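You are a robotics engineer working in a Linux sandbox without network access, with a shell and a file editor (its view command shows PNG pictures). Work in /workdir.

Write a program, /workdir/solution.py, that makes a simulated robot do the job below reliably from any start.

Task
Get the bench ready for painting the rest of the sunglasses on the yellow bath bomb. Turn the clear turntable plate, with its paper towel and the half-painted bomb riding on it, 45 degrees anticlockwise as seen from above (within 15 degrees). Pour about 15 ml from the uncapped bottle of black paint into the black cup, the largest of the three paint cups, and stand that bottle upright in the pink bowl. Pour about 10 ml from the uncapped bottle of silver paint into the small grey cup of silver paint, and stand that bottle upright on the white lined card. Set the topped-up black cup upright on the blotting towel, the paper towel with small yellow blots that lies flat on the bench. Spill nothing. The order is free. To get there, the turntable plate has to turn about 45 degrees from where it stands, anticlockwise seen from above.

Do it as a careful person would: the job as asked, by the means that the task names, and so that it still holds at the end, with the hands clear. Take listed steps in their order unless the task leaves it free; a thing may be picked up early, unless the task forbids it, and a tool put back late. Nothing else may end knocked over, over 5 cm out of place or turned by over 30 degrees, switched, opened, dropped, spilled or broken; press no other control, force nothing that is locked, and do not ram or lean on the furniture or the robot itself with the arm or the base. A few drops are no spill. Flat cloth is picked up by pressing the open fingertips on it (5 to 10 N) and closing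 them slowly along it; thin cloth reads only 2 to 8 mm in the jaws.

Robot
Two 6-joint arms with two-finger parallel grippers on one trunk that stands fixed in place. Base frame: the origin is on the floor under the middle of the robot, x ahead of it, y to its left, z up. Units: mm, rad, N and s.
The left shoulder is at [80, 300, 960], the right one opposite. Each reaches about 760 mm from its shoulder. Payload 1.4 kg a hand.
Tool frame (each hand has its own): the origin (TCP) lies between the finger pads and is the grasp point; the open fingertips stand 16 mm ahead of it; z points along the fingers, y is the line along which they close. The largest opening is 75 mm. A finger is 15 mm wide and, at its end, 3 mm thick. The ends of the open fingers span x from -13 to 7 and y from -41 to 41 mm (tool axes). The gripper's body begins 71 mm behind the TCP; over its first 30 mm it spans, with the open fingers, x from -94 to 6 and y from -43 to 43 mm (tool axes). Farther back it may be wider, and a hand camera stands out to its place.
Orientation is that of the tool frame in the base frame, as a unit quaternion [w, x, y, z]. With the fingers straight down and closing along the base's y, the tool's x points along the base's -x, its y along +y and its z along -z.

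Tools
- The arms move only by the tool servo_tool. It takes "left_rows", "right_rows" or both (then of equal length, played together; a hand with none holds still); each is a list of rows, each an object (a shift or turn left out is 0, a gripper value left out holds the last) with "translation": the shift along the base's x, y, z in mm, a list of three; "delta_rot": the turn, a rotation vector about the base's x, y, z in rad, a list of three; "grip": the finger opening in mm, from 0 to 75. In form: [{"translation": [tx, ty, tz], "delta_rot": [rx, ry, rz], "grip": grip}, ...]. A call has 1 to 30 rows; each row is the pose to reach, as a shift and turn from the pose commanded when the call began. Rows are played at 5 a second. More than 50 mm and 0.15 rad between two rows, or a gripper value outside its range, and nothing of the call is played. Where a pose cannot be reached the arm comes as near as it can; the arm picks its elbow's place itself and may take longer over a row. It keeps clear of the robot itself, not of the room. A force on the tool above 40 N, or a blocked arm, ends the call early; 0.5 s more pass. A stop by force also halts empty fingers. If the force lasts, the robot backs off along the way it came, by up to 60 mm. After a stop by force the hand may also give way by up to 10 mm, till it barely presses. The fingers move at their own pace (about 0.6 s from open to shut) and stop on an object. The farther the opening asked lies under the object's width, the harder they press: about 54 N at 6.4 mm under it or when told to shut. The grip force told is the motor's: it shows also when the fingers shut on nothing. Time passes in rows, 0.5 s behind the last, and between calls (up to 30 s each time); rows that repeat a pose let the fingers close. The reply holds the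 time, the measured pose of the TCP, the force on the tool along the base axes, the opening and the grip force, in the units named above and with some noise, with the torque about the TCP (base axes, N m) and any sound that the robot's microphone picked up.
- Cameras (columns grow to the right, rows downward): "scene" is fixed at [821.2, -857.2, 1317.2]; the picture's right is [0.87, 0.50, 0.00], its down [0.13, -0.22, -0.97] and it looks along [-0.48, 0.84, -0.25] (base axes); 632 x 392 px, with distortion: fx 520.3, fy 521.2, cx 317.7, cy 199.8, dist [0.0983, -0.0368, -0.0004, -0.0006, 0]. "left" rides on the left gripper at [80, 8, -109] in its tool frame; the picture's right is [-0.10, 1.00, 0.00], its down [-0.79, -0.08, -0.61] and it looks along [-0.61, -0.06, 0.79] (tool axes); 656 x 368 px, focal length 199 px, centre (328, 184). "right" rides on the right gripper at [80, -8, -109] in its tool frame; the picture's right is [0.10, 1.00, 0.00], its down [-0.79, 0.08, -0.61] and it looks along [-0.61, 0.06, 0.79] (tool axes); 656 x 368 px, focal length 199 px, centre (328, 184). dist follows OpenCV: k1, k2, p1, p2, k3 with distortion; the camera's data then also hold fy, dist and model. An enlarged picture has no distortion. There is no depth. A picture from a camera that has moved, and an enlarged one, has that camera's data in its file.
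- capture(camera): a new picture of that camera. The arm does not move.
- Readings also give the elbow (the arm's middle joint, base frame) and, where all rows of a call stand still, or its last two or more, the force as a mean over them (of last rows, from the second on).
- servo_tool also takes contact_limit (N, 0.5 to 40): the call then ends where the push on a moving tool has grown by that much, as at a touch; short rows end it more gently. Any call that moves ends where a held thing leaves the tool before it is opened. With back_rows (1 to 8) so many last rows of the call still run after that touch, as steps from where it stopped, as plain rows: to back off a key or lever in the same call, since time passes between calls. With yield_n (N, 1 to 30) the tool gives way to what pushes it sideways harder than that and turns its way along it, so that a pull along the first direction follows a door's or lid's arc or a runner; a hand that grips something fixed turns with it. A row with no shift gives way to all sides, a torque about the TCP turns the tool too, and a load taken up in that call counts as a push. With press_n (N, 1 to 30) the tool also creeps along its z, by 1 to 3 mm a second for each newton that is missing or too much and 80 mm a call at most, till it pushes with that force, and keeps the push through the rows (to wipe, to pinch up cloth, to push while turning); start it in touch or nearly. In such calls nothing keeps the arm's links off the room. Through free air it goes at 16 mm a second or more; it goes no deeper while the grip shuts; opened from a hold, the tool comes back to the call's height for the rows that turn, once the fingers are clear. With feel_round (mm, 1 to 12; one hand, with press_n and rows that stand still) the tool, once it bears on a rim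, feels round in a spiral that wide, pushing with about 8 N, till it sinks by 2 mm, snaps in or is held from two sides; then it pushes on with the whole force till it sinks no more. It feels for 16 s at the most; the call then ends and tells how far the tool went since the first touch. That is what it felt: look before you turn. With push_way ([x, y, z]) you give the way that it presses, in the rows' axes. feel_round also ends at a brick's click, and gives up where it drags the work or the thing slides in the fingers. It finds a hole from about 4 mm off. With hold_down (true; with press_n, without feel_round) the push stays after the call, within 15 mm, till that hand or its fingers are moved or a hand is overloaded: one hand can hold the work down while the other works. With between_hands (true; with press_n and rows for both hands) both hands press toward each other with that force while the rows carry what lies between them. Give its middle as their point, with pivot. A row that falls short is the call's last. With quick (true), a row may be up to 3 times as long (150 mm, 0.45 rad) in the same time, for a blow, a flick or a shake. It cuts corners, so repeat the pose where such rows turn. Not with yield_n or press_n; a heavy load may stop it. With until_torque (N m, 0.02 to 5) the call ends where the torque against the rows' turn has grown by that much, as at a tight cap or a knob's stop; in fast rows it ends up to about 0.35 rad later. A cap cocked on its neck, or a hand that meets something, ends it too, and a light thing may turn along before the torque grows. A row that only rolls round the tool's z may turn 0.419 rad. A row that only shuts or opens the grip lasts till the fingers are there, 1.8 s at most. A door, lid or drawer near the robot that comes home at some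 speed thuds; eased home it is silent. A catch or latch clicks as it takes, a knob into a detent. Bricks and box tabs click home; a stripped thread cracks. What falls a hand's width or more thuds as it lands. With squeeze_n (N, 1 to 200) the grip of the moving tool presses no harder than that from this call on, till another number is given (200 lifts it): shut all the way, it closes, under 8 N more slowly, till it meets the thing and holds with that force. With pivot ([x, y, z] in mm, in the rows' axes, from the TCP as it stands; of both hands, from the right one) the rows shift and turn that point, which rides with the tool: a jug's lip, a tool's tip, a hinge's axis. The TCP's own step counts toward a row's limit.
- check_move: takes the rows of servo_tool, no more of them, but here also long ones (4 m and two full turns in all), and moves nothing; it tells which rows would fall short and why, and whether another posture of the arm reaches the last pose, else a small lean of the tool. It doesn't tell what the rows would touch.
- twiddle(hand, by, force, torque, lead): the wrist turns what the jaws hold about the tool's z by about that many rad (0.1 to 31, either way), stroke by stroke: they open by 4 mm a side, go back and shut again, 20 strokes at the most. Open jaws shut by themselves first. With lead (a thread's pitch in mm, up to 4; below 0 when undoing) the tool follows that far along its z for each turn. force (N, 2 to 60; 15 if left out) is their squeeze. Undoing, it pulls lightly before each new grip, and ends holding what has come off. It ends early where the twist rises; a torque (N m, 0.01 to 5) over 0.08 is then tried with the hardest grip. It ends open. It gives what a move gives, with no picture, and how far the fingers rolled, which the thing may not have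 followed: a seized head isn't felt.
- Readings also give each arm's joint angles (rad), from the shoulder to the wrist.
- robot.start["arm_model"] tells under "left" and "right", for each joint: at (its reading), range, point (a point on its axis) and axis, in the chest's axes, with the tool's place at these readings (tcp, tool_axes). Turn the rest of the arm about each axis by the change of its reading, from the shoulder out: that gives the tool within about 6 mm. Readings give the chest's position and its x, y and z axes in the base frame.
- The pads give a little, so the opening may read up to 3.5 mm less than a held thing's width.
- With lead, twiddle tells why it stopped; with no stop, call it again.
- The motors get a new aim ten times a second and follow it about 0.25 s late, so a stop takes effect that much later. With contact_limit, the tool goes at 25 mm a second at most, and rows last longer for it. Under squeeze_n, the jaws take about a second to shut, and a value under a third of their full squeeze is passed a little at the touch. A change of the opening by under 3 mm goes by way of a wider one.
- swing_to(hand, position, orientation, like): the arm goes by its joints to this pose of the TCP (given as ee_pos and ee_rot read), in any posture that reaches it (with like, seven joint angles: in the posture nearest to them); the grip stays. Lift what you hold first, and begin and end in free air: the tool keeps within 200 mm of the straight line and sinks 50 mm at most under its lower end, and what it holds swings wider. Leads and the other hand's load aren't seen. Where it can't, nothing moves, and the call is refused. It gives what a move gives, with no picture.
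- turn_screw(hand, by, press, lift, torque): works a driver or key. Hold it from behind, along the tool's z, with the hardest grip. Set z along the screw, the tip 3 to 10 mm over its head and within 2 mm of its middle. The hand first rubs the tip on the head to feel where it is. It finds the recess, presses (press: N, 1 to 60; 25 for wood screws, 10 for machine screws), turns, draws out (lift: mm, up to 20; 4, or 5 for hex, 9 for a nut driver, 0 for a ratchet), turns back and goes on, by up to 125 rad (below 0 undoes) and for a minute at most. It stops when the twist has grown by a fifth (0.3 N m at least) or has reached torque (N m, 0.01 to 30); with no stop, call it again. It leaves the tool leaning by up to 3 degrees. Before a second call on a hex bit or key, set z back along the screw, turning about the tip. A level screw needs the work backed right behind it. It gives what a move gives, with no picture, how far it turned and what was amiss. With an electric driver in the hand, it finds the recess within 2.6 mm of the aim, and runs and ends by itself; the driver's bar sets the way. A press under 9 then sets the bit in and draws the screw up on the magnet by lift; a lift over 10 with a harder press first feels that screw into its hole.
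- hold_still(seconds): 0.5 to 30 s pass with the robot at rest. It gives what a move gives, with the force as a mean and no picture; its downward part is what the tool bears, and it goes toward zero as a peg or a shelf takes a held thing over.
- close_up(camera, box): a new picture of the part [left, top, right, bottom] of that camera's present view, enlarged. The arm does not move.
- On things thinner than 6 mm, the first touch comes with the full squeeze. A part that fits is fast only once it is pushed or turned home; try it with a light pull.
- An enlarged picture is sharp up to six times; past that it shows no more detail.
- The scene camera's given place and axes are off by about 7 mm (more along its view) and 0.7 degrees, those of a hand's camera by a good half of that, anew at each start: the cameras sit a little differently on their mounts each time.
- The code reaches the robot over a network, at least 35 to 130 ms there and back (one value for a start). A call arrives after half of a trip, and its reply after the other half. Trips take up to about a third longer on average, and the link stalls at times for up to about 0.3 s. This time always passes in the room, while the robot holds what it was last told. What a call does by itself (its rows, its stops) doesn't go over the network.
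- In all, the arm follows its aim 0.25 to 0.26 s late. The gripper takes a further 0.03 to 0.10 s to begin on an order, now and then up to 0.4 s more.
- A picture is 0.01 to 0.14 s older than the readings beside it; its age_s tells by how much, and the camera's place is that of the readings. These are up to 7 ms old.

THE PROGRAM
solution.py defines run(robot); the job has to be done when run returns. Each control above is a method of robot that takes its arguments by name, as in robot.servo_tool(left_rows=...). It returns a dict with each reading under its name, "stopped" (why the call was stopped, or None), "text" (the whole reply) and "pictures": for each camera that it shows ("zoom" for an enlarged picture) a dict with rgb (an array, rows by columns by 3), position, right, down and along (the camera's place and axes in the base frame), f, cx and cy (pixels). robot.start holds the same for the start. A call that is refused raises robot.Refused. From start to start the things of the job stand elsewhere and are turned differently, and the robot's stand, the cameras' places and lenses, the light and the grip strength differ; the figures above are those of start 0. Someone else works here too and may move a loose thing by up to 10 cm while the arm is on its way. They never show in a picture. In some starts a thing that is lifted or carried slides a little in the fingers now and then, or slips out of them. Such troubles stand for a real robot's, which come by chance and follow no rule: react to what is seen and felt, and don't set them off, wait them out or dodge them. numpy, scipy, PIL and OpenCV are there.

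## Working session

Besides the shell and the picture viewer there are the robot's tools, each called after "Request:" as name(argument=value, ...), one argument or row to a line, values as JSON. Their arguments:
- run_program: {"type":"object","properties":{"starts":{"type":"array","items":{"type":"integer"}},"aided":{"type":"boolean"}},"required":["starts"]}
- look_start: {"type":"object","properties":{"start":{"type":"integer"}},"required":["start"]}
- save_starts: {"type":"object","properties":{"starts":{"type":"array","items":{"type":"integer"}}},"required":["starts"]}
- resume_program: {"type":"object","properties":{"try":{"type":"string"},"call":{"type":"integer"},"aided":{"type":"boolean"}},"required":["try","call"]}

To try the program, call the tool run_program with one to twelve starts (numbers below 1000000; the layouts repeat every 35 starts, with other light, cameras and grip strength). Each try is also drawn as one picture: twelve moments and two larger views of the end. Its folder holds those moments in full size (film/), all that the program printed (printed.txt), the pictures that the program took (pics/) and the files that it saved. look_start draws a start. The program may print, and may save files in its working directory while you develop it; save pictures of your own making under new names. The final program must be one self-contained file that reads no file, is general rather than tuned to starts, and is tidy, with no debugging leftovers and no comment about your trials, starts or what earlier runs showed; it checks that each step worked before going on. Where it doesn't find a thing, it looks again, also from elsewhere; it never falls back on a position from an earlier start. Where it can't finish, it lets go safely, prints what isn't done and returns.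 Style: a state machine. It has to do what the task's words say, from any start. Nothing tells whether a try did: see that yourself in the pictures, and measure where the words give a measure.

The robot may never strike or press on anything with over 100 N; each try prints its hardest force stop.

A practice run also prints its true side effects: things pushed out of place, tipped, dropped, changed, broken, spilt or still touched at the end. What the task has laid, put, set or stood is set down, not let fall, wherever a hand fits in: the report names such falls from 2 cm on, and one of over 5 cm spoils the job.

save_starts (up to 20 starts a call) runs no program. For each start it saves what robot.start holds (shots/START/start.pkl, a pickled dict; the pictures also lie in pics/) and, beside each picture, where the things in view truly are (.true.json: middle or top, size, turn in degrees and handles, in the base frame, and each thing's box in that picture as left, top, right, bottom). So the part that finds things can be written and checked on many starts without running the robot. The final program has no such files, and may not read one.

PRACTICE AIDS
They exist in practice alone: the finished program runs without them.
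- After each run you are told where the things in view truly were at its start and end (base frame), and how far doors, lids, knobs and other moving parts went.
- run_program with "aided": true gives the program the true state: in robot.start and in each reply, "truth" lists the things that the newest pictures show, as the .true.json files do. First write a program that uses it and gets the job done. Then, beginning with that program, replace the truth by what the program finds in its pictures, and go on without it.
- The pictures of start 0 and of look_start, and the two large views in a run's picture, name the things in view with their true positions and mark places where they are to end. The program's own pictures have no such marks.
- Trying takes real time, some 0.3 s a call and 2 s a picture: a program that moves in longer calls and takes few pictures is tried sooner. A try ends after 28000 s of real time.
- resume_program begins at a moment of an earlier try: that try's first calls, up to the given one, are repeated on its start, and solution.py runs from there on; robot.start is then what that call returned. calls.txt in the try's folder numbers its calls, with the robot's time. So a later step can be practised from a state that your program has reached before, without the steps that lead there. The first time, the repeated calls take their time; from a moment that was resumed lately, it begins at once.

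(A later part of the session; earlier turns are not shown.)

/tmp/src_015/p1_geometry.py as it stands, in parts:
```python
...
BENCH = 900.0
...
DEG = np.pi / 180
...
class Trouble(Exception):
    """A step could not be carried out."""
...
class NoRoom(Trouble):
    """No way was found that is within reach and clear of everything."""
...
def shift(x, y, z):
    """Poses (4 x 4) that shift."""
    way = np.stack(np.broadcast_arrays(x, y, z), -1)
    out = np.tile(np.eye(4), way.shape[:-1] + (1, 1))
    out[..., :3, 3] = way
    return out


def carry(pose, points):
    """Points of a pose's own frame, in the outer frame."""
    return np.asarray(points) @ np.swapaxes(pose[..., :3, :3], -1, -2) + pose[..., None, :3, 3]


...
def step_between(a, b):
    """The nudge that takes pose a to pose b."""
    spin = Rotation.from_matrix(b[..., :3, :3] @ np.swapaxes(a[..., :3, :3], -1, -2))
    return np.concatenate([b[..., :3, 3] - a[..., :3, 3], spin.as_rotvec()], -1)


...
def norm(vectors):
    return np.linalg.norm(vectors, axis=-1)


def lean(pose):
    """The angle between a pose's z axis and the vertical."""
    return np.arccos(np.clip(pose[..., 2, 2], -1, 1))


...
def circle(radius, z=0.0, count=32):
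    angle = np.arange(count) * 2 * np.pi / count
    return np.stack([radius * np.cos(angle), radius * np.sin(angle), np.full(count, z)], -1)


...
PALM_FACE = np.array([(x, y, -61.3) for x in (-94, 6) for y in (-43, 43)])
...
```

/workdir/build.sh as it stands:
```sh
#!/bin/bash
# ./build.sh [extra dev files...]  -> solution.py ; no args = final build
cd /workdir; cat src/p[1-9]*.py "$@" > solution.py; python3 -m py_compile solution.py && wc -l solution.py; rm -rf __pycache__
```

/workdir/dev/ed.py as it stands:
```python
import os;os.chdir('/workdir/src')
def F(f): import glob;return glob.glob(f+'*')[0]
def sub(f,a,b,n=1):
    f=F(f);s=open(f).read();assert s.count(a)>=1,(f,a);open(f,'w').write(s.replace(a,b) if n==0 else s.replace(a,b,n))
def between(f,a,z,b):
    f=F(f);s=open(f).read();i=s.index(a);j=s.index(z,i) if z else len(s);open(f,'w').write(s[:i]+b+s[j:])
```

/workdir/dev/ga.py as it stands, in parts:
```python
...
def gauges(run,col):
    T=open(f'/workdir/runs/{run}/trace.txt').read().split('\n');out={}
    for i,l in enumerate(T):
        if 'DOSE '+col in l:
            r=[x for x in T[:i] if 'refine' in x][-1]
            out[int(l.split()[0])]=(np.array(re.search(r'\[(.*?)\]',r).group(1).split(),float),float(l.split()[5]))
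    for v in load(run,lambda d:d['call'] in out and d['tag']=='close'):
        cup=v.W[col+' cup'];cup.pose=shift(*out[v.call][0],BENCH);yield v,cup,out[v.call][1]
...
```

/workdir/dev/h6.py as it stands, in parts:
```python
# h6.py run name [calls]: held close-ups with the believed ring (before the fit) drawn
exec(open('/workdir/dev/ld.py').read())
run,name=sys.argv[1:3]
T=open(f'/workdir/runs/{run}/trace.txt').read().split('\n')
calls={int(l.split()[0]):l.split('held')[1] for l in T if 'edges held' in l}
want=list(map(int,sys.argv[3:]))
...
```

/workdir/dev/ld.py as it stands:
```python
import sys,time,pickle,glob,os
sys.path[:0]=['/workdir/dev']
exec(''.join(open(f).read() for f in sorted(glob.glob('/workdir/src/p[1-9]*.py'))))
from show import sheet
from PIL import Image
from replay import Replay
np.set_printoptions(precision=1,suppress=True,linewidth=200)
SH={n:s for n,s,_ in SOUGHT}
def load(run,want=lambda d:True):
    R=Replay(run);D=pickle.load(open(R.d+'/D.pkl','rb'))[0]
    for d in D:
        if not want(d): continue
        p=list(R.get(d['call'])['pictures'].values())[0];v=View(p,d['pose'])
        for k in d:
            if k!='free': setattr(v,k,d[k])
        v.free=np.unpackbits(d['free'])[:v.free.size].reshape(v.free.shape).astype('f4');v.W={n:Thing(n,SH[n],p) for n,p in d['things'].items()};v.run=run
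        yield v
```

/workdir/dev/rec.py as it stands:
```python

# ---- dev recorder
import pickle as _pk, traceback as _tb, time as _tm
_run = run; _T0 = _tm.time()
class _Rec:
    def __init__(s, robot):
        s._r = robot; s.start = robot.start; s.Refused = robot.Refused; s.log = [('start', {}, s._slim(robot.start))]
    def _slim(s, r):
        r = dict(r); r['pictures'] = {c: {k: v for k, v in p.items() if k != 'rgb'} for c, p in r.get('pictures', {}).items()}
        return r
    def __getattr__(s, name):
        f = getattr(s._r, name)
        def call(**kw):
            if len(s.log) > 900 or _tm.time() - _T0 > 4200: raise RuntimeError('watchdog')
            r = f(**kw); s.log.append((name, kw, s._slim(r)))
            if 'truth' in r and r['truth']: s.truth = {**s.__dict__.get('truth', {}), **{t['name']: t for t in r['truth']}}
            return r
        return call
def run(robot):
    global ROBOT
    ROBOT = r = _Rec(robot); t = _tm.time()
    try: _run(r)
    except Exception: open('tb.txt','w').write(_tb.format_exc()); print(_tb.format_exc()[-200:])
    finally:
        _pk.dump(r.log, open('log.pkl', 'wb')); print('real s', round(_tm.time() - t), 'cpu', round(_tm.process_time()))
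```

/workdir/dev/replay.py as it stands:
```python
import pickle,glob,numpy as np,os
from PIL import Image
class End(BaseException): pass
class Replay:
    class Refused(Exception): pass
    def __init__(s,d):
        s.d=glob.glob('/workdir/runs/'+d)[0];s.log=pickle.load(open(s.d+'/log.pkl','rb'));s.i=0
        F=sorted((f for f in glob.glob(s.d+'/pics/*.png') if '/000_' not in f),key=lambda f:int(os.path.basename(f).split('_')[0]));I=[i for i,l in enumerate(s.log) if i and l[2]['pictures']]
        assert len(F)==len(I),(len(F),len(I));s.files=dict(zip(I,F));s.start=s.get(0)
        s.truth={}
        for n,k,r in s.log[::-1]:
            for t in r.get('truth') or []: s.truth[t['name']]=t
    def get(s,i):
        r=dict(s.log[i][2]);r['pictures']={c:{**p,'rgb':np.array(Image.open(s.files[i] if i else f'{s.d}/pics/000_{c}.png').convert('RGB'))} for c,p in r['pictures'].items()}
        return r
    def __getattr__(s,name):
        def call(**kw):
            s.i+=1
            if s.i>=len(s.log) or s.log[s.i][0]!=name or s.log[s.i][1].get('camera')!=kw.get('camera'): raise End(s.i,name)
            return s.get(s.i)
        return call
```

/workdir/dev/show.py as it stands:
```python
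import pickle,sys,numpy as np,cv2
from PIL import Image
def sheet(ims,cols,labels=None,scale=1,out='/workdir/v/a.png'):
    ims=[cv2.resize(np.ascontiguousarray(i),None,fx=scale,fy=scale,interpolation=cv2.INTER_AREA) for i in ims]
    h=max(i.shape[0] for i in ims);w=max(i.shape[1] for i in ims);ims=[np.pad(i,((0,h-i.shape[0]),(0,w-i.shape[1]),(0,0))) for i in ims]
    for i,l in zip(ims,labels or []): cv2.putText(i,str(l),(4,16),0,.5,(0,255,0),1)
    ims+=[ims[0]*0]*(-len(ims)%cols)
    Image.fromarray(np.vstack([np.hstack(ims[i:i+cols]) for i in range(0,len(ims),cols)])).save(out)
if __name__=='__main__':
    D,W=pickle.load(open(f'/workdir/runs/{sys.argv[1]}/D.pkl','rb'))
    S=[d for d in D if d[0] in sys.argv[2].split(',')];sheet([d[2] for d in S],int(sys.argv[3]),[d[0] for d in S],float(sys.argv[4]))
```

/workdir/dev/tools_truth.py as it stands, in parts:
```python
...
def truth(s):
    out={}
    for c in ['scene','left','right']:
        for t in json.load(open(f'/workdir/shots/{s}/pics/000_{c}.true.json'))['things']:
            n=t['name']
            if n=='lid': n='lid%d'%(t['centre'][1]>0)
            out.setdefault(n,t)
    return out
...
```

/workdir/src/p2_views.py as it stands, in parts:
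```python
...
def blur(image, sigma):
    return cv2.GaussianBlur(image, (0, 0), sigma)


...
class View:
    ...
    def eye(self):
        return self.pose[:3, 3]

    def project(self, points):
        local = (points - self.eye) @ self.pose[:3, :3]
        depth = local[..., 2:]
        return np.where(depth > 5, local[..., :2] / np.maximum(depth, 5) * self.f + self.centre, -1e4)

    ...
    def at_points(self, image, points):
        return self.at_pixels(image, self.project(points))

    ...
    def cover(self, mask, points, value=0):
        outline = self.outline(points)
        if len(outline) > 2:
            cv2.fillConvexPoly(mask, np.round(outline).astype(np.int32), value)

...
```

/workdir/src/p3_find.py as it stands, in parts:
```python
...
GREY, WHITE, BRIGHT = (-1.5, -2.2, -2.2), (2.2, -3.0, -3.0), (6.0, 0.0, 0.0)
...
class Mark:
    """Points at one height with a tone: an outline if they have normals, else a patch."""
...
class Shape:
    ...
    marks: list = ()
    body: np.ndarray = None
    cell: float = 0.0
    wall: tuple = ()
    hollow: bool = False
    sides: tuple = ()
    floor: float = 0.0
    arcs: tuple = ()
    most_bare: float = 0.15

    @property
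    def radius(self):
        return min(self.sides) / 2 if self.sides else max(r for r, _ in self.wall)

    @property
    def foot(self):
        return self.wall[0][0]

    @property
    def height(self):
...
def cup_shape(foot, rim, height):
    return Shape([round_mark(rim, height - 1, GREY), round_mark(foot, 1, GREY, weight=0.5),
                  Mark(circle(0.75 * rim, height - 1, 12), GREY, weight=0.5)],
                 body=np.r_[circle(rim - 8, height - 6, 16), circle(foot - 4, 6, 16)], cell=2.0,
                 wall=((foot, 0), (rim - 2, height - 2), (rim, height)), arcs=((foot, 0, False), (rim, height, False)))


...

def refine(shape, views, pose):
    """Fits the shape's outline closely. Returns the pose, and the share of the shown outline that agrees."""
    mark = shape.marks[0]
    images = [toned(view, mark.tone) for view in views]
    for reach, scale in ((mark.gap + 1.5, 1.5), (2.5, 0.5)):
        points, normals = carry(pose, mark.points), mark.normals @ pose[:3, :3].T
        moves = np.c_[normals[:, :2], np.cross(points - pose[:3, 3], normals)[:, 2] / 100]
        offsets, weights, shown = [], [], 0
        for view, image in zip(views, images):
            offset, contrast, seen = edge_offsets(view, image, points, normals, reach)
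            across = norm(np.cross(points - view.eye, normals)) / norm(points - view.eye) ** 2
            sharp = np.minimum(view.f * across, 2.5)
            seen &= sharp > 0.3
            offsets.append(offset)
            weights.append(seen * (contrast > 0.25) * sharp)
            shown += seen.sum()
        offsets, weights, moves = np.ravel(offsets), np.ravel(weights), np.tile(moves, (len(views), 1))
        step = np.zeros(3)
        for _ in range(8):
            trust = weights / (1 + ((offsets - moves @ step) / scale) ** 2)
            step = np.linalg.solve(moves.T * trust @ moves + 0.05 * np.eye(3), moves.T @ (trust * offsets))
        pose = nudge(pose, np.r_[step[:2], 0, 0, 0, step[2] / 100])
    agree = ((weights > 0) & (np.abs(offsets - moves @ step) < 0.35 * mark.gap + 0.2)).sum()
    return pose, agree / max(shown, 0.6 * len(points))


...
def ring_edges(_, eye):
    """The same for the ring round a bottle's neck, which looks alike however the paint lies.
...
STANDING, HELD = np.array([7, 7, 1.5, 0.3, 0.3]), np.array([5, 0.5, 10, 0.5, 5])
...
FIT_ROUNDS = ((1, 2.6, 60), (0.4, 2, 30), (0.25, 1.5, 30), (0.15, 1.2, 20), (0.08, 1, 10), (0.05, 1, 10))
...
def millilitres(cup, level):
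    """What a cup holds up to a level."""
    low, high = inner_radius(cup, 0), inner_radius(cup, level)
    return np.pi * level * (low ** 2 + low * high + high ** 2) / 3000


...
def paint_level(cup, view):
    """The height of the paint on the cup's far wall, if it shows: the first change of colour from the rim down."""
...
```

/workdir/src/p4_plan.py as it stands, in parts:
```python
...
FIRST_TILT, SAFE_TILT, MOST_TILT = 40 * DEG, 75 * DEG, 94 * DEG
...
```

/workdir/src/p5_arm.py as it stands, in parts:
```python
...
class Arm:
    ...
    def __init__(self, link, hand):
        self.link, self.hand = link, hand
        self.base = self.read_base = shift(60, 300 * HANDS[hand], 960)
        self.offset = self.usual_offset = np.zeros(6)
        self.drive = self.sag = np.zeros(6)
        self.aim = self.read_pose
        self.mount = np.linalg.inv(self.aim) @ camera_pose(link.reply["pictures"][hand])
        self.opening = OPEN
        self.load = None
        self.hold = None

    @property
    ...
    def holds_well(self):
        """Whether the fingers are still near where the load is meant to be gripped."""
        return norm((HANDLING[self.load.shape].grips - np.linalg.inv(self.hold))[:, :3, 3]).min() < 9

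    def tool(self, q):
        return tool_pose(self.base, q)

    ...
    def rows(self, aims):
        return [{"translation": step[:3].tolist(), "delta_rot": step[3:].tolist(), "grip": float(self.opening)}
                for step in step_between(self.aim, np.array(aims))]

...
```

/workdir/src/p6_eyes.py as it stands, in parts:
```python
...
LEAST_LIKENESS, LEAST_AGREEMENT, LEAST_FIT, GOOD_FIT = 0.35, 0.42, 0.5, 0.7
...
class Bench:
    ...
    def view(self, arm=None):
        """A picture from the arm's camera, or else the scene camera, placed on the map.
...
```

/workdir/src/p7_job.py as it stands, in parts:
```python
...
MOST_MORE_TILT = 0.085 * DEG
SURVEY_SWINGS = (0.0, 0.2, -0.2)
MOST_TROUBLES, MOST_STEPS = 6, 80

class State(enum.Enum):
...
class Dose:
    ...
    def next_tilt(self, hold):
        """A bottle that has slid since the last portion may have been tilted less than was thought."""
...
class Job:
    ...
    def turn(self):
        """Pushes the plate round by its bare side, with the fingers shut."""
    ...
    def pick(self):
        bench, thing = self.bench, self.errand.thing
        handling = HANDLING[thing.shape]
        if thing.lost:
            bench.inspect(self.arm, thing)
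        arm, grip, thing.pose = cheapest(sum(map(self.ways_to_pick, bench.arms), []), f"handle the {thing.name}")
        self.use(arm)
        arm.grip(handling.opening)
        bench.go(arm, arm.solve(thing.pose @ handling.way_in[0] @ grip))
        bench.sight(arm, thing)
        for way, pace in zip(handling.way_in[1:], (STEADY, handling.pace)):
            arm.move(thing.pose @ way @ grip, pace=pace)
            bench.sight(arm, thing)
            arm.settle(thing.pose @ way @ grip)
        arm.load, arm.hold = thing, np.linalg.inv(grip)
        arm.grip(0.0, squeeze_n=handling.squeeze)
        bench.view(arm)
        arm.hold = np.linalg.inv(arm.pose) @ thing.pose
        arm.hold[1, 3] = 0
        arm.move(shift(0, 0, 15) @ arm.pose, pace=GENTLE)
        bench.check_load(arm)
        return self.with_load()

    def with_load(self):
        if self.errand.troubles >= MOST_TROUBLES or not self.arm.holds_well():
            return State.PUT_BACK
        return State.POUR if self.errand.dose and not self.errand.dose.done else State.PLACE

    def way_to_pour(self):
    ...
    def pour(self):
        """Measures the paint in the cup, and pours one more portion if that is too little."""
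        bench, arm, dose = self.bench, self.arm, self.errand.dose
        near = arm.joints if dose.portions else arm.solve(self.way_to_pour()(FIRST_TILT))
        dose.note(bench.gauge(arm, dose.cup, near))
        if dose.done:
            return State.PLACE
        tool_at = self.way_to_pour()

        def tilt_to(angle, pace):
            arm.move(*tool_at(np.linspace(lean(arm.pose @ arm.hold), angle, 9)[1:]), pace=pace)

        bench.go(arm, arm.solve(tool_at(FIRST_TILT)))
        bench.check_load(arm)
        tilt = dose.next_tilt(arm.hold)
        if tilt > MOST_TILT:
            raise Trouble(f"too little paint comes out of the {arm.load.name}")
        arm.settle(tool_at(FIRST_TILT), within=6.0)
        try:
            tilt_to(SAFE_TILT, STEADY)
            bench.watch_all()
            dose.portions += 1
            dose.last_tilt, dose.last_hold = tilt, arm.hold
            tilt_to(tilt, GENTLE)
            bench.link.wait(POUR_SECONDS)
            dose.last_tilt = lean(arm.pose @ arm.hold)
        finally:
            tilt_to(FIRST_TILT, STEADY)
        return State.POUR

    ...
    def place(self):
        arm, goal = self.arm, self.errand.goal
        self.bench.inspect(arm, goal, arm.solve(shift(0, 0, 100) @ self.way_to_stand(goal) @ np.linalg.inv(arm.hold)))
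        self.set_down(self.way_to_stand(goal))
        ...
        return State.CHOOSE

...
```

View /workdir/v/a.png

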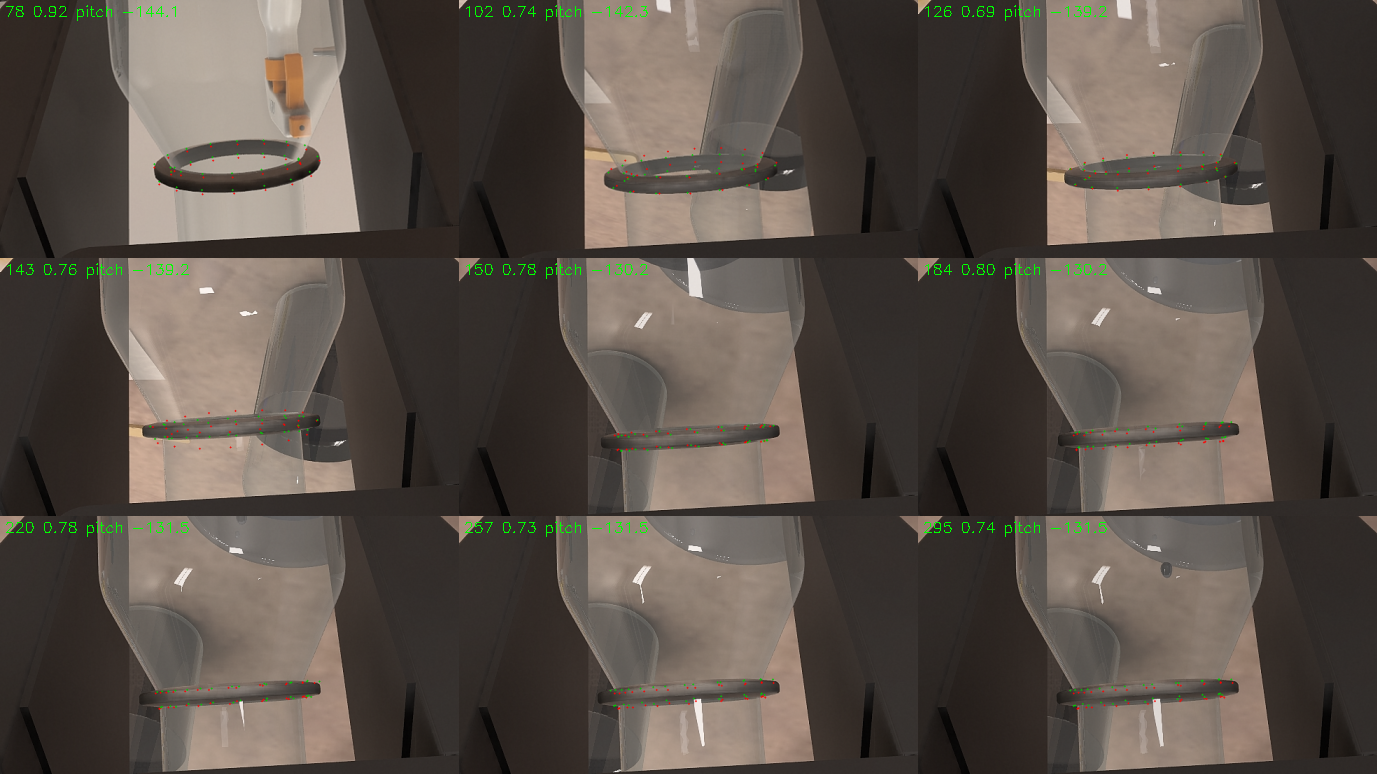

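```bash
cd /workdir; cat > dev/h7.py <<'EOF'
# h7.py variant run...: replays hold tracking, compares lean with truth
exec(open('/workdir/dev/ld.py').read())
def fit2(edges, view, pose, spread, waist, px, pa):
    seen = view.at_points(view.free, carry(pose, edges[0])[None])[0] > 0.99
    if seen.mean() < 0.3: return pose, 0.0
    points, normals = (values[seen] for values in edges)
    tones = np.dstack([blur(view.tones * np.float32([1, 2, 2]), 0.7), view.free])
    chance = np.random.default_rng(0)
    w = points[:, 2].mean()
    finest = np.clip(np.ptp(points[:, 2]) / 50, 0.42, 0.8)
    def moved(steps):
        x, y, z, roll, pitch = steps.T
        return pose @ shift(x, y, z + w) @ turn("y", pitch * DEG) @ turn("x", roll * DEG) @ shift(0, 0, -w)
    best = np.zeros((1, 5))
    for scale, gap, kept in FIT_ROUNDS:
        steps = best[chance.integers(len(best), size=2500)]
        steps = np.r_[best, steps + chance.normal(size=steps.shape) * np.maximum(scale * spread, 0.1)]
        inner, outer = (view.at_points(tones, carry(moved(steps), points + side * gap * finest * normals)) for side in (-1, 1))
        contrast = norm(inner - outer) * (inner[..., 3] * outer[..., 3] > 0.99)
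        dx = steps[:,0] + (0 if waist is None else (waist-w)*steps[:,4]*DEG)
        fit = np.tanh(contrast / 0.3).mean(1) - 0.05 * (np.tanh(dx**2/px)+np.tanh(steps[:,4]**2/pa))
        best = steps[np.argsort(-fit)[:kept]]
    return moved(np.median(best, 0)), fit.max()
V={'old':(None,60,60),'a':(58,15,200),'b':(58,6,200)}
E={k:[] for k in V}
for run in sys.argv[1:]:
    T=open(f'/workdir/runs/{run}/trace.txt').read().split('\n')
    calls={int(l.split()[0]) for l in T if 'edges held' in l}
    picks=[int(l.split()[0]) for l in T if '== PICK' in l];seg=None;rows={k:[] for k in V}
    for v in load(run,lambda d:d['call'] in calls and d['tag']=='close' and 'bottle' in d['load']):
        s=max(p for p in picks if p<v.call)
        if s!=seg:
            seg=s;H={k:v.hold for k in V};p0=np.arctan2(v.hold[2,2],v.hold[0,2])/DEG
            for k in V: rows[k].append('|%d:'%(180+p0))
        v.free[:]=1;v.cover(v.free,carry(v.pose@np.linalg.inv(v.mount),PALM_FACE))
        t=v.truth.get(v.load.replace(' ',' paint '),{});t=t.get('now',t.get('tilt'))
        for k in V:
            pose=v.tool@H[k];e=ring_edges(None,(np.linalg.inv(pose)@v.pose)[:3,3])
            p,fit=fit2(e,v,pose,HELD,*V[k])
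            hold, waist = np.linalg.inv(v.tool) @ p, shift(0, 0, 72)
            change = step_between(np.eye(4), np.linalg.inv(H[k] @ waist) @ hold @ waist)
            if fit>GOOD_FIT and np.abs(change / [4, 3, 1.5, 3 * DEG, DEG, DEG]).max()>1: H[k]=hold
            if t is None: rows[k].append('%.0f'%(np.arctan2(H[k][2,2],H[k][0,2])/DEG-p0))
            else: e=lean(v.tool@H[k])/DEG-t;E[k].append(e);rows[k].append('%d'%round(e))
    for k in V: print(run[:3],run[9:],'%3s'%k,' '.join(rows[k]))
for k in V:
    if E[k]: print(k,len(E[k]),'rms %.2f max %.1f'%(np.sqrt(np.mean(np.square(E[k]))),np.abs(E[k]).max()))
EOF
export OMP_NUM_THREADS=1; (python3 dev/h7.py 013_start17 013_start19 013_start21 013_start23 016_start113 > /tmp/o1 2>&1 &  python3 dev/h7.py 014_start25 014_start32 014_start33 015_start38 016_start106 016_start116 > /tmp/o2 2>&1; wait); cat /tmp/o1 /tmp/o2
```

```text
013 17 old |36: 0 0 0 1 1 -2 -3 |35: 0 0 0 0 |36: 0 0 1 2 1 1 1 1 0 -2
013 17   a |36: 0 0 0 1 0 -2 -2 |35: 0 0 0 0 |36: 0 0 0 2 1 1 -7 -7 14 14
013 17   b |36: 0 0 0 1 0 -2 -2 |35: 0 0 0 0 |36: 0 0 1 2 -7 -7 -10 -7 14 13
013 19 old |35: 0 0 0 0 0 0 |36: 0 1 1 1 2 1 0 1 |36: 0 0 0 1 1 1 -2 -1 |35: 0 0 0 -1 -1
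013 19   a |35: 0 0 0 0 0 0 |36: 0 1 0 0 1 0 0 1 |36: 0 0 0 1 1 1 -1 0 |35: 0 0 0 -1 -1
013 19   b |35: 0 0 0 0 0 0 |36: 0 1 1 1 1 1 0 1 |36: 0 0 0 1 1 1 -2 -1 |35: 0 0 0 -1 -1
013 21 old |35: 0 0 0 0 0 |36: 1 0 -13 -14 -14 -14 |29: 0 0 0 0 0 1 0 -1 0
013 21   a |35: 0 0 0 0 0 |36: 1 0 0 0 0 0 |29: 0 0 0 0 0 1 0 -1 0
013 21   b |35: 0 0 0 0 0 |36: 1 0 0 0 0 0 |29: 0 0 1 1 1 2 1 0 1
013 23 old |30: 0 0 0 0 0 0 0 |30: 0 0 0 0 0 0 -1 1 1
013 23   a |30: 0 0 0 0 0 0 0 |30: 0 0 0 0 0 0 -1 1 0
013 23   b |30: 0 0 0 0 0 0 0 |30: 0 0 0 0 0 0 -1 1 0
016 113 old |35: 0 2 5 5 5 14 14 14 14 13 13 13 13 13 13 13 13 |29: 0 0 0 0 0 0
016 113   a |35: 0 2 5 5 13 13 13 13 13 13 13 13 13 13 13 13 13 |29: 0 0 0 0 0 0
016 113   b |35: 0 2 5 5 13 13 13 13 13 13 13 13 13 13 13 13 13 |29: 0 0 0 0 0 0
old 84 rms 3.07 max 14.0
a 84 rms 2.50 max 14.1
b 84 rms 2.79 max 13.6
014 25 old |36: 0 0 0 0 |36: 1 0 2 1 -2 -1 |36: 1 1 1 1 0 0
014 25   a |36: 0 0 0 0 |36: 1 0 1 1 -2 -1 |36: 1 1 1 1 -1 -1
014 25   b |36: 0 0 0 0 |36: 1 0 1 1 -2 -1 |36: 1 1 1 1 -1 -1
014 32 old |29: 0 0 0 0 0 |29: 0 0 0 0 1 0 0 0 0 0 0 0 0
014 32   a |29: 0 0 0 0 0 |29: 0 1 1 1 2 1 1 2 1 1 1 0 -1
014 32   b |29: 0 0 0 0 0 |29: 0 2 2 1 2 1 1 2 1 1 1 0 0
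014 33 old |29: 0 0 0 0 0 0 0 |36: 0 0 0 0 0
014 33   a |29: 0 0 0 0 0 0 0 |36: 0 0 0 0 0
014 33   b |29: 0 0 0 0 0 0 0 |36: 0 0 0 0 0
015 38 old |36: 0 2 1 2 2 6 -4 -5 |36: 0 1 1 1 -1 -1 |36: 0 0 -1 0
015 38   a |36: 0 1 1 1 1 3 -4 -5 |36: 0 1 1 1 -1 -1 |36: 0 0 -1 0
015 38   b |36: 0 1 2 1 1 3 -4 -5 |36: 0 0 1 1 -1 -1 |36: 0 0 -1 -1
016 106 old |35: 0 0 0 0 |36: 0 2 4 6 9 16 16 16 |36: 0 0 0 0 0 0
016 106   a |35: 0 0 -1 -1 |36: 0 2 4 6 9 16 16 16 |36: 0 0 0 0 0 0
016 106   b |35: 0 0 -1 -1 |36: 0 2 4 7 9 16 16 16 |36: 0 0 0 0 0 0
016 116 old |36: 0 0 0 0 0 |36: 0 2 5 5 7 7 8
016 116   a |36: 0 0 0 0 0 |36: 0 2 5 5 8 8 9
016 116   b |36: 0 0 0 0 0 |36: 0 1 5 5 7 8 8
old 64 rms 1.28 max 6.2
a 64 rms 1.16 max 4.7
b 64 rms 1.19 max 4.7
```

```bash
cd /workdir; OMP_NUM_THREADS=1 python3 dev/ga.py black 016_start106; awk '/== PICK black b/{p=1} /== PLACE black b/{p=0} p' runs/016_start106/trace.txt | grep -B1 -E "level" | grep -v '^--' | cut -c1-80 | paste - -
```

```text
147 221.9   refine [ 458.7 -361.3] 0.00 0.62	147 221.9   level 10.30 ml 16.85
165 254.0   refine [ 458.8 -361.3] -0.00 0.67	165 254.0   level 14.40 ml 25.01
183 286.3   refine [ 458.6 -361.3] 0.00 0.62	183 286.3   level 14.50 ml 25.22
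201 318.8   refine [ 458.  -360.9] -0.00 0.71	201 318.8   level 15.10 ml 26.49
208 328.5   refine [ 458.6 -361.3] -0.00 0.58	208 328.5   level 14.60 ml 25.43
215 338.8   refine [ 457.4 -360.9] 0.00 0.67	215 338.8   level 15.60 ml 27.56
260 399.8   refine [ 458.6 -361.3] 0.00 0.54	260 399.8   level 14.60 ml 25.43
278 432.6   refine [ 458.7 -361.3] 0.00 0.54	278 432.6   level 16.00 ml 28.43
297 467.2   refine [ 458.8 -361.3] -0.00 0.58	297 467.2   level 16.40 ml 29.31
316 501.2   refine [ 458.6 -361.3] -0.00 0.54	316 501.2   level 17.80 ml 32.46
```

View /workdir/v/a.png

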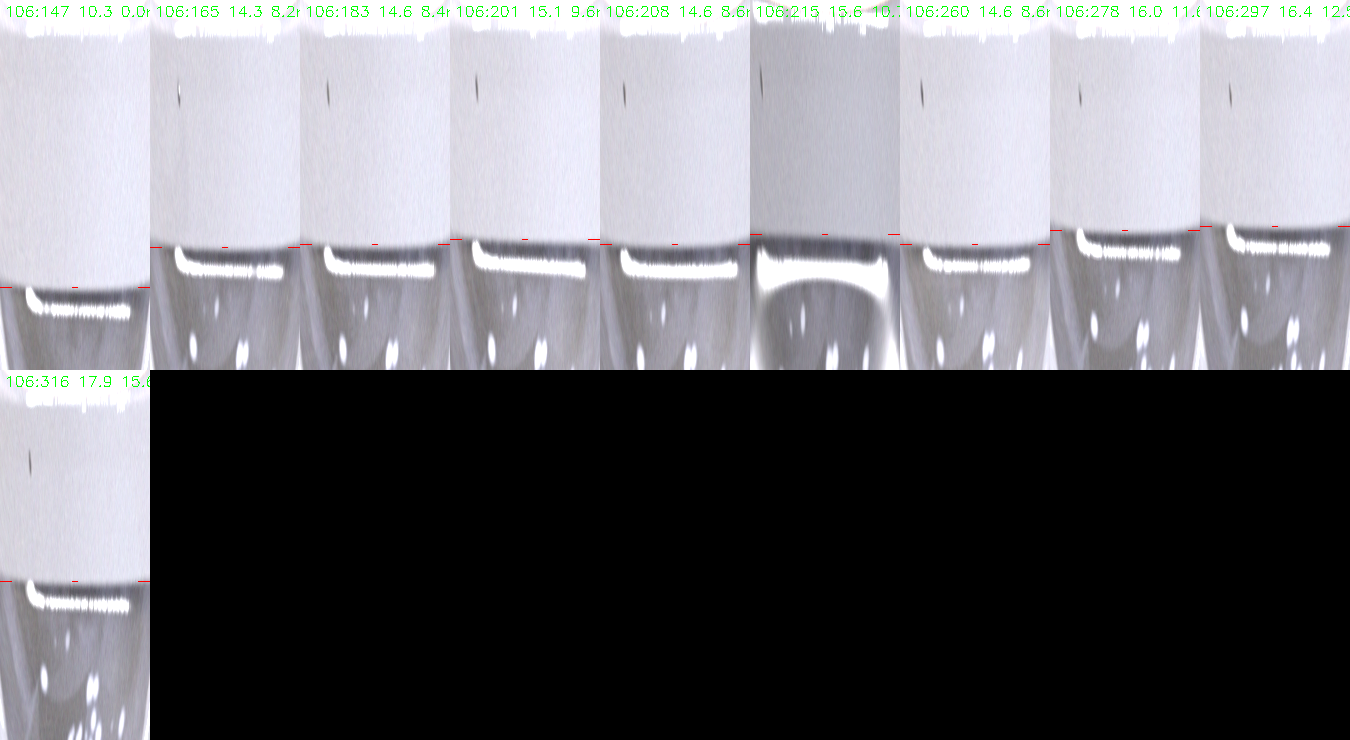

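```bash
cd /workdir; cat > dev/gb.py <<'EOF'
import sys;sys.path.insert(0,'/workdir/dev')
__name__='x';exec(open('/workdir/dev/ga.py').read())
col=sys.argv[1];R=[];I=[];dev=[]
for rd in sorted(glob.glob('/workdir/runs/01[3-6]*')):
    run=os.path.basename(rd);T=open(rd+'/trace.txt').read().split('\n')
    if run=='013_start15': continue
    at={int(l.split()[0]):l.split()[7] for l in T if 'DOSE '+col in l}
    G=list(gauges(run,col));P=np.array([c.place[:2] for _,c,_ in G]);L=[]
    for k,(v,c,ml) in enumerate(G):
        row=[]
        for p in (P[k],P[0],np.median(P,0)):
            c.pose=shift(*p,BENCH);row.append(millilitres(c,paint_level(c,v) or np.nan))
        L.append(row)
    L=np.array(L);I.append(L[0]);dev+=list(norm(P-np.median(P,0)))
    for k in range(1,len(G)):
        if at[G[k][0].call]==at[G[k-1][0].call]: R.append(np.r_[L[k]-L[k-1],norm(G[k][0].eye-G[k-1][0].eye)])
    d=L[-1]-L[0]
    if np.ptp(d)>.5: print(run,d)
R=np.array(R);I=np.array(I)
print(col,'repeat n',len(R),'rms',np.round(np.sqrt((R[:,:3]**2).mean(0)),2).tolist(),'max',np.abs(R[:,:3]).max(0),'initial',I.mean(0),np.round(I.std(0),2).tolist(),I.min(0),I.max(0),'dev',np.percentile(dev,[50,90,99]))
EOF
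export OMP_NUM_THREADS=1; (python3 dev/gb.py black > /tmp/o1 2>&1 & python3 dev/gb.py silver > /tmp/o2 2>&1; wait); cat /tmp/o1 /tmp/o2
```

```text
013_start16 [13.6 14.8 14.9]
013_start21 [17.6 17.8 17.2]
014_start50 [13.3 14.  13.7]
015_start36 [16.  17.9 17.5]
015_start38 [12.4 14.4 14. ]
015_start45 [14.  11.8 11.9]
016_start109 [13.6 12.9 12.9]
016_start112 [14.  15.8 15.6]
016_start116 [14.2 12.6 12.2]
black repeat n 14 rms [0.95, 0.38, 0.15] max [2.1 1.3 0.4] initial [16.7 16.7 16.6] [0.54, 0.54, 0.36] [16.1 16.1 15.9] [18.6 18.6 17.6] dev [0.1 0.6 1.2]
013_start17 [10.3 10.8 10.8]
013_start19 [11.8 12.4 12.2]
014_start32 [10.  11.  10.7]
014_start37 [12.8 11.1 11.2]
015_start32 [ 9.3 10.  10. ]
015_start41 [ 9.2 10.2 10.1]
silver repeat n 18 rms [0.28, 0.16, 0.17] max [1.  0.3 0.3] initial [10.5 10.5 10.5] [0.28, 0.28, 0.22] [10.1 10.1 10.1] [11.5 11.5 11.2] dev [0.1 0.4 1.1]
```

```bash
cd /workdir; cat > dev/gc.py <<'EOF'
import sys;sys.path.insert(0,'/workdir/dev')
__name__='x';exec(open('/workdir/dev/ga.py').read())
ims=[];lab=[]
for run,col in (('016_start116','black'),('015_start36','black'),('014_start37','silver')):
    G=list(gauges(run,col));P=np.array([c.place[:2] for _,c,_ in G]);m=np.median(P,0)
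    print(run,'own',(P-m).tolist().__repr__()[:0],np.round(P-m,1).tolist())
    out=[]
    for (v,c,_),p in zip(G,P):
        q=shift(*p,BENCH)
        for _ in range(3): q,a=refine(c.shape,[v],q)
        out.append(np.r_[q[:2,3]-m,refine(c.shape,[v],shift(*m,BENCH))[0][:2,3]-m])
    print('   again / from median',np.round(out,1).tolist())
    v,c,_=G[-1];im=v.rgb.copy()
    for p,cl in ((P[-1],(255,0,0)),(m,(0,200,0))):
        for x in v.project(carry(shift(*p,BENCH),c.shape.marks[0].points)): cv2.circle(im,tuple(map(int,x.round())),1,cl,-1)
    x=int(v.project(c.place[None]+[0,0,25])[0,0]);x=min(max(x,180),476);ims.append(np.ascontiguousarray(im[:,x-180:x+180]));lab.append(run)
sheet(ims,3,lab,1.3)
EOF
OMP_NUM_THREADS=1 python3 dev/gc.py
```

```text
016_start116 own  [[0.0, -0.2], [-0.1, 0.1], [0.0, -0.1], [0.0, 0.0], [-0.6, 0.8]]
   again / from median [[0.1, -0.2, 0.0, -0.2], [-0.1, 0.1, -0.1, 0.1], [-0.0, -0.0, -0.0, -0.0], [-0.0, 0.0, 0.0, 0.1], [-0.6, 0.8, -0.6, 0.8]]
015_start36 own  [[-1.0, -0.1], [0.0, 0.1], [0.1, 0.2], [0.0, -0.3]]
   again / from median [[-0.1, -0.0, -0.1, -0.1], [-0.0, 0.0, 0.1, 0.0], [0.1, 0.1, 0.1, 0.2], [-0.0, 0.0, 0.0, -0.0]]
014_start37 own  [[0.9, 0.1], [0.0, 0.0], [-0.4, -0.7]]
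   again / from median [[1.0, 0.2, 0.9, 0.1], [-0.1, -0.1, 0.5, 0.2], [-0.3, -0.7, -0.4, -0.7]]
```

View /workdir/v/a.png

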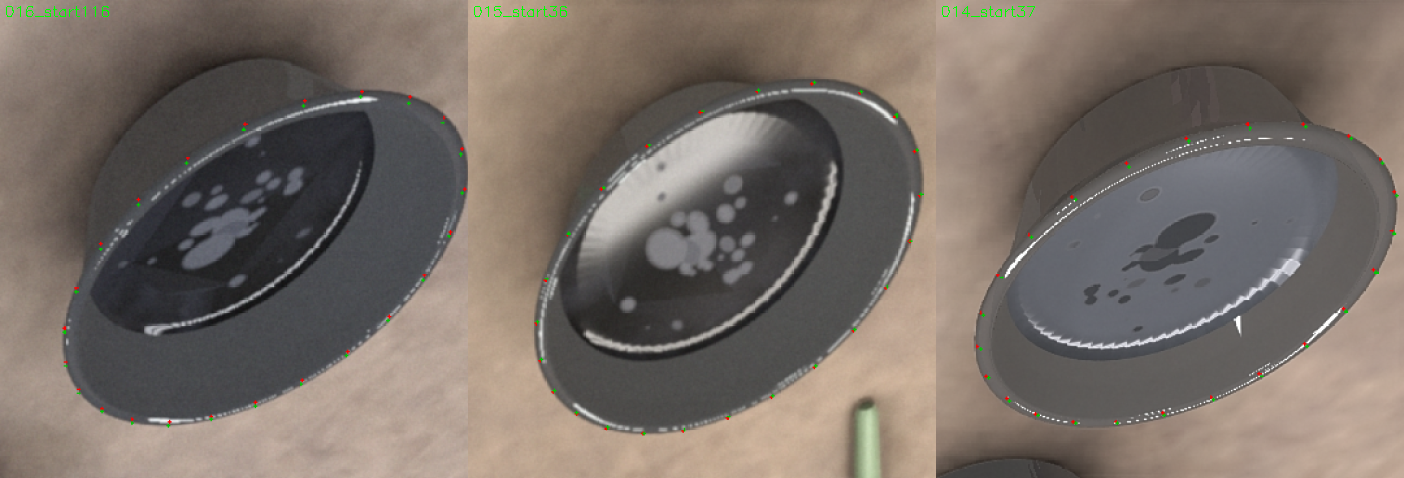

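```bash
cd /workdir; cat > dev/gd.py <<'EOF'
import sys;sys.path.insert(0,'/workdir/dev')
__name__='x';exec(open('/workdir/dev/ga.py').read())
import dataclasses
col=sys.argv[1];toned0=toned
K=lambda n:cv2.getStructuringElement(cv2.MORPH_ELLIPSE,(n,n))
V={'now':(24,lambda v,t:toned0(v,t)),
   'n72':(72,lambda v,t:toned0(v,t)),
   'hue':(72,lambda v,t:toned0(v,(0,-3.5,-3.5))),
   'hue.5':(72,lambda v,t:toned0(v,(-.5,-3,-3))),
   'hue.5/24':(24,lambda v,t:toned0(v,(-.5,-3,-3))),
   'close':(72,lambda v,t:cv2.morphologyEx(toned0(v,t),cv2.MORPH_CLOSE,K(7))),
   'close24':(24,lambda v,t:cv2.morphologyEx(toned0(v,t),cv2.MORPH_CLOSE,K(7))),
   'closeclip':(72,lambda v,t:np.minimum(cv2.morphologyEx(toned0(v,t),cv2.MORPH_CLOSE,K(7)),1)),
   }
O={k:([],[],[],[]) for k in V}
for rd in sorted(glob.glob('/workdir/runs/01[3-6]*')):
    run=os.path.basename(rd);T=open(rd+'/trace.txt').read().split('\n')
    if run=='013_start15': continue
    at={int(l.split()[0]):l.split()[7] for l in T if 'DOSE '+col in l}
    G=list(gauges(run,col));P0=np.array([c.place[:2] for _,c,_ in G])+np.random.default_rng(1).normal(size=(len(G),2))*1.0
    for k,(n,toned) in V.items():
        sh=G[0][1].shape;sh=dataclasses.replace(sh,marks=[Mark(circle(sh.radius,sh.height-1,n),GREY,circle(1,0,n))]);L=[];P=[];R,I,dev,A=O[k]
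        for (v,c,_),p in zip(G,P0):
            c.pose,a=refine(sh,[v],shift(*p,BENCH));P.append(c.place[:2]);L.append(millilitres(c,paint_level(c,v) or np.nan));A.append(a)
        I.append(L[0]);dev+=list(norm(P-np.median(P,0)))
        R+=[L[j]-L[j-1] for j in range(1,len(G)) if at[G[j][0].call]==at[G[j-1][0].call]]
for k,(R,I,dev,A) in O.items(): print(col,'%9s'%k,'repeat %.2f %.1f'%(np.sqrt(np.mean(np.square(R))),np.abs(R).max()),'initial %.1f sd %.2f %.1f..%.1f'%(np.mean(I),np.std(I),min(I),max(I)),'dev',np.round(np.percentile(dev,[50,90,99,100]),2).tolist(),'agree',np.round(np.percentile(A,[0,50]),2).tolist())
EOF
export OMP_NUM_THREADS=1; (python3 dev/gd.py black > /tmp/o1 2>&1 & python3 dev/gd.py silver > /tmp/o2 2>&1; wait); cat /tmp/o1 /tmp/o2
```

```text
black       now repeat 0.57 1.7 initial 16.6 sd 0.41 15.9..18.0 dev [0.1, 0.49, 1.48, 2.35] agree [0.42, 0.71]
black       n72 repeat 0.31 0.9 initial 16.6 sd 0.34 16.1..17.6 dev [0.07, 0.37, 0.77, 1.74] agree [0.51, 0.69]
black       hue repeat 0.25 0.6 initial 17.6 sd 0.27 16.8..18.2 dev [0.06, 0.17, 0.34, 1.62] agree [0.78, 0.97]
black     hue.5 repeat 0.37 0.9 initial 17.0 sd 0.45 16.3..18.0 dev [0.07, 0.25, 0.74, 1.86] agree [0.69, 0.81]
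black  hue.5/24 repeat 0.50 1.1 initial 17.1 sd 0.53 16.1..18.2 dev [0.1, 0.31, 0.94, 1.96] agree [0.67, 0.79]
black     close repeat 0.26 0.6 initial 16.6 sd 0.29 16.1..17.2 dev [0.06, 0.26, 0.72, 1.75] agree [0.58, 0.78]
black   close24 repeat 0.26 0.6 initial 16.6 sd 0.28 16.1..17.2 dev [0.07, 0.25, 0.92, 1.78] agree [0.58, 0.79]
black closeclip repeat 0.20 0.4 initial 16.5 sd 0.23 16.1..17.0 dev [0.07, 0.26, 0.7, 1.74] agree [0.57, 0.76]
silver       now repeat 0.11 0.3 initial 10.5 sd 0.26 10.1..11.4 dev [0.09, 0.36, 0.98, 1.2] agree [0.46, 0.71]
silver       n72 repeat 0.20 0.5 initial 10.5 sd 0.20 10.3..11.1 dev [0.07, 0.34, 0.86, 1.2] agree [0.56, 0.68]
silver       hue repeat 0.09 0.2 initial 10.8 sd 0.16 10.5..11.2 dev [0.07, 0.21, 0.62, 1.15] agree [0.69, 0.78]
silver     hue.5 repeat 0.12 0.3 initial 10.6 sd 0.15 10.3..10.8 dev [0.06, 0.23, 0.78, 1.17] agree [0.68, 0.76]
silver  hue.5/24 repeat 0.10 0.2 initial 10.6 sd 0.14 10.3..10.8 dev [0.07, 0.23, 0.79, 1.14] agree [0.67, 0.75]
silver     close repeat 0.12 0.3 initial 10.5 sd 0.14 10.3..10.7 dev [0.06, 0.23, 0.83, 1.21] agree [0.68, 0.74]
silver   close24 repeat 0.12 0.3 initial 10.5 sd 0.12 10.3..10.7 dev [0.07, 0.26, 0.86, 1.17] agree [0.67, 0.75]
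silver closeclip repeat 0.09 0.3 initial 10.5 sd 0.12 10.4..10.8 dev [0.07, 0.26, 0.82, 1.2] agree [0.67, 0.72]
```

```bash
cd /workdir; cat > /tmp/e4.py <<'EOF'
exec(open('/workdir/dev/ed.py').read())
sub('p3','''    most_bare: float = 0.15

''','''    most_bare: float = 0.15
    glossy: bool = False

''')
sub('p3','cell=2.0,\n                 wall=((foot, 0)','cell=2.0, glossy=True,\n                 wall=((foot, 0)')
sub('p3','''def refine(shape, views, pose):''','''def without_glints(view, tone):
    """The toned view with its thin highlights filled in, which would pass for edges."""
    patch = cv2.getStructuringElement(cv2.MORPH_ELLIPSE, (int(view.f / 150) | 1,) * 2)
    return np.minimum(cv2.morphologyEx(toned(view, tone), cv2.MORPH_CLOSE, patch), 1)


def refine(shape, views, pose):''')
sub('p3','    images = [toned(view, mark.tone) for view in views]\n','    images = [(without_glints if shape.glossy else toned)(view, mark.tone) for view in views]\n')
sub('p5','''        self.load = None
        self.hold = None
''','''        self.load = self.hold = self.first_hold = None
''')
sub('p5','''    def tool(self, q):''','''    def turned_in_fingers(self):
        return lean(np.linalg.inv(self.first_hold) @ self.hold)

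    def tool(self, q):''')
sub('p7','''        arm.hold = np.linalg.inv(arm.pose) @ thing.pose
''','''        arm.hold = arm.first_hold = np.linalg.inv(arm.pose) @ thing.pose
''')
sub('p7','''        arm.load, arm.hold = thing, np.linalg.inv(grip)
''','''        arm.load = thing
        arm.hold = arm.first_hold = np.linalg.inv(grip)
''')
sub('p7','''        tilt = dose.next_tilt(arm.hold)
        if tilt > MOST_TILT:
            raise Trouble(f"too little paint comes out of the {arm.load.name}")
''','''        if arm.turned_in_fingers() > MOST_TURN_IN_FINGERS:
            return State.PUT_BACK
        tilt = dose.next_tilt(arm.hold)
        if tilt > MOST_TILT:
            raise NoRoom(f"the {arm.load.name} cannot be tilted any farther as it is held")
''')
sub('p7','''        if self.errand.troubles >= MOST_TROUBLES or not self.arm.holds_well():
            return State.PUT_BACK
        return State.POUR if self.errand.dose and not self.errand.dose.done else State.PLACE
''','''        """The state with which to go on while the thing is held. One that sits badly is gripped anew."""
        if self.errand.troubles >= MOST_TROUBLES or not self.arm.holds_well():
            return State.PUT_BACK
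        if self.errand.dose is None or self.errand.dose.done:
            return State.PLACE
        return State.PUT_BACK if self.arm.turned_in_fingers() > MOST_TURN_IN_FINGERS else State.POUR
''')
sub('p7','''        if arm.turned_in_fingers() > MOST_TURN_IN_FINGERS:
            return State.PUT_BACK
        tilt =''','''        if self.with_load() is State.PUT_BACK:
            return State.PUT_BACK
        tilt =''')
sub('p7','SURVEY_SWINGS = (','# Turned farther in the fingers, a bottle shows its ring edge-on, and its tilt cannot be told.\nMOST_TURN_IN_FINGERS = 8 * DEG\nSURVEY_SWINGS = (')
sub('p7','MOST_TROUBLES, MOST_STEPS = 6, 80','MOST_TROUBLES, MOST_STEPS = 6, 100')
EOF
python3 /tmp/e4.py; awk 'length>120{print FILENAME": "FNR": "length}' src/*.py
cat > dev/ge2.py <<'EOF'
# ge2.py colour glob: re-read doses with the present gauge
import sys;sys.path.insert(0,'/workdir/dev')
__name__='x';exec(open('/workdir/dev/ga.py').read())
col=sys.argv[1];R=[];I=[];out=[];F=[]
for rd in sorted(glob.glob('/workdir/runs/'+sys.argv[2])):
    run=os.path.basename(rd);T=open(rd+'/trace.txt').read().split('\n')
    if run=='013_start15': continue
    at={int(l.split()[0]):l.split()[7] for l in T if 'DOSE '+col in l}
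    G=list(gauges(run,col));P0=np.array([c.place[:2] for _,c,_ in G])+np.random.default_rng(1).normal(size=(len(G),2))*1.5;L=[]
    for (v,c,_),p in zip(G,P0):
        c.pose,a=refine(c.shape,[v],shift(*p,BENCH));L.append(millilitres(c,paint_level(c,v) or np.nan));F.append(v.f)
    I.append(L[0]);R+=[L[j]-L[j-1] for j in range(1,len(G)) if at[G[j][0].call]==at[G[j-1][0].call]]
    out.append('%s:%.1f'%(run[9:],L[-1]-L[0]))
print(col,'repeat %.2f %.1f'%(np.sqrt(np.mean(np.square(R))),np.abs(R).max()),'initial %.1f sd %.2f %.1f..%.1f'%(np.mean(I),np.std(I),min(I),max(I)),np.percentile(F,[0,50,100]));print(' '.join(out))
EOF
export OMP_NUM_THREADS=1; (python3 dev/ge2.py black '01[3-6]*' > /tmp/o1 2>&1 & python3 dev/ge2.py silver '01[3-6]*' > /tmp/o2 2>&1; wait); cat /tmp/o1 /tmp/o2
```

```text
black repeat 0.20 0.4 initial 16.5 sd 0.24 16.1..17.2 [ 746.6  804.  1060.4]
13:14.0 14:14.6 16:14.6 17:13.5 18:14.2 19:13.7 20:14.8 21:17.6 22:16.2 23:15.1 24:14.8 25:16.2 27:14.6 29:13.8 30:13.5 31:14.0 32:14.2 33:13.1 34:13.7 37:13.5 40:14.2 50:13.3 59:15.3 32:14.2 34:14.4 35:14.2 36:17.5 37:14.6 38:13.9 39:15.1 41:14.9 45:11.8 59:13.7 105:15.3 106:15.8 107:14.6 108:15.7 109:12.7 110:15.9 111:13.8 112:15.7 113:15.6 114:15.5 115:15.0 116:12.2
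silver repeat 0.08 0.3 initial 10.5 sd 0.13 10.3..10.8 [ 926.1  988.7 1180.1]
13:9.0 14:9.3 16:10.0 17:10.2 18:10.1 19:11.9 20:11.5 21:9.6 22:10.2 23:9.6 24:9.3 25:9.2 27:9.8 29:8.6 30:9.8 31:9.0 32:10.8 33:8.6 34:10.8 37:11.3 40:9.5 50:8.7 59:10.8 32:9.5 34:8.6 35:8.6 36:9.8 37:12.8 38:10.1 39:10.8 41:10.0 45:11.1 59:10.8 105:9.9 106:11.0 107:10.8 108:9.1 109:10.1 110:9.0 111:8.6 112:10.3 113:9.1 114:9.6 115:8.8 116:10.0
```

```bash
cd /workdir; ./build.sh dev/trace.py dev/rec.py
```

```text
1925 solution.py
```

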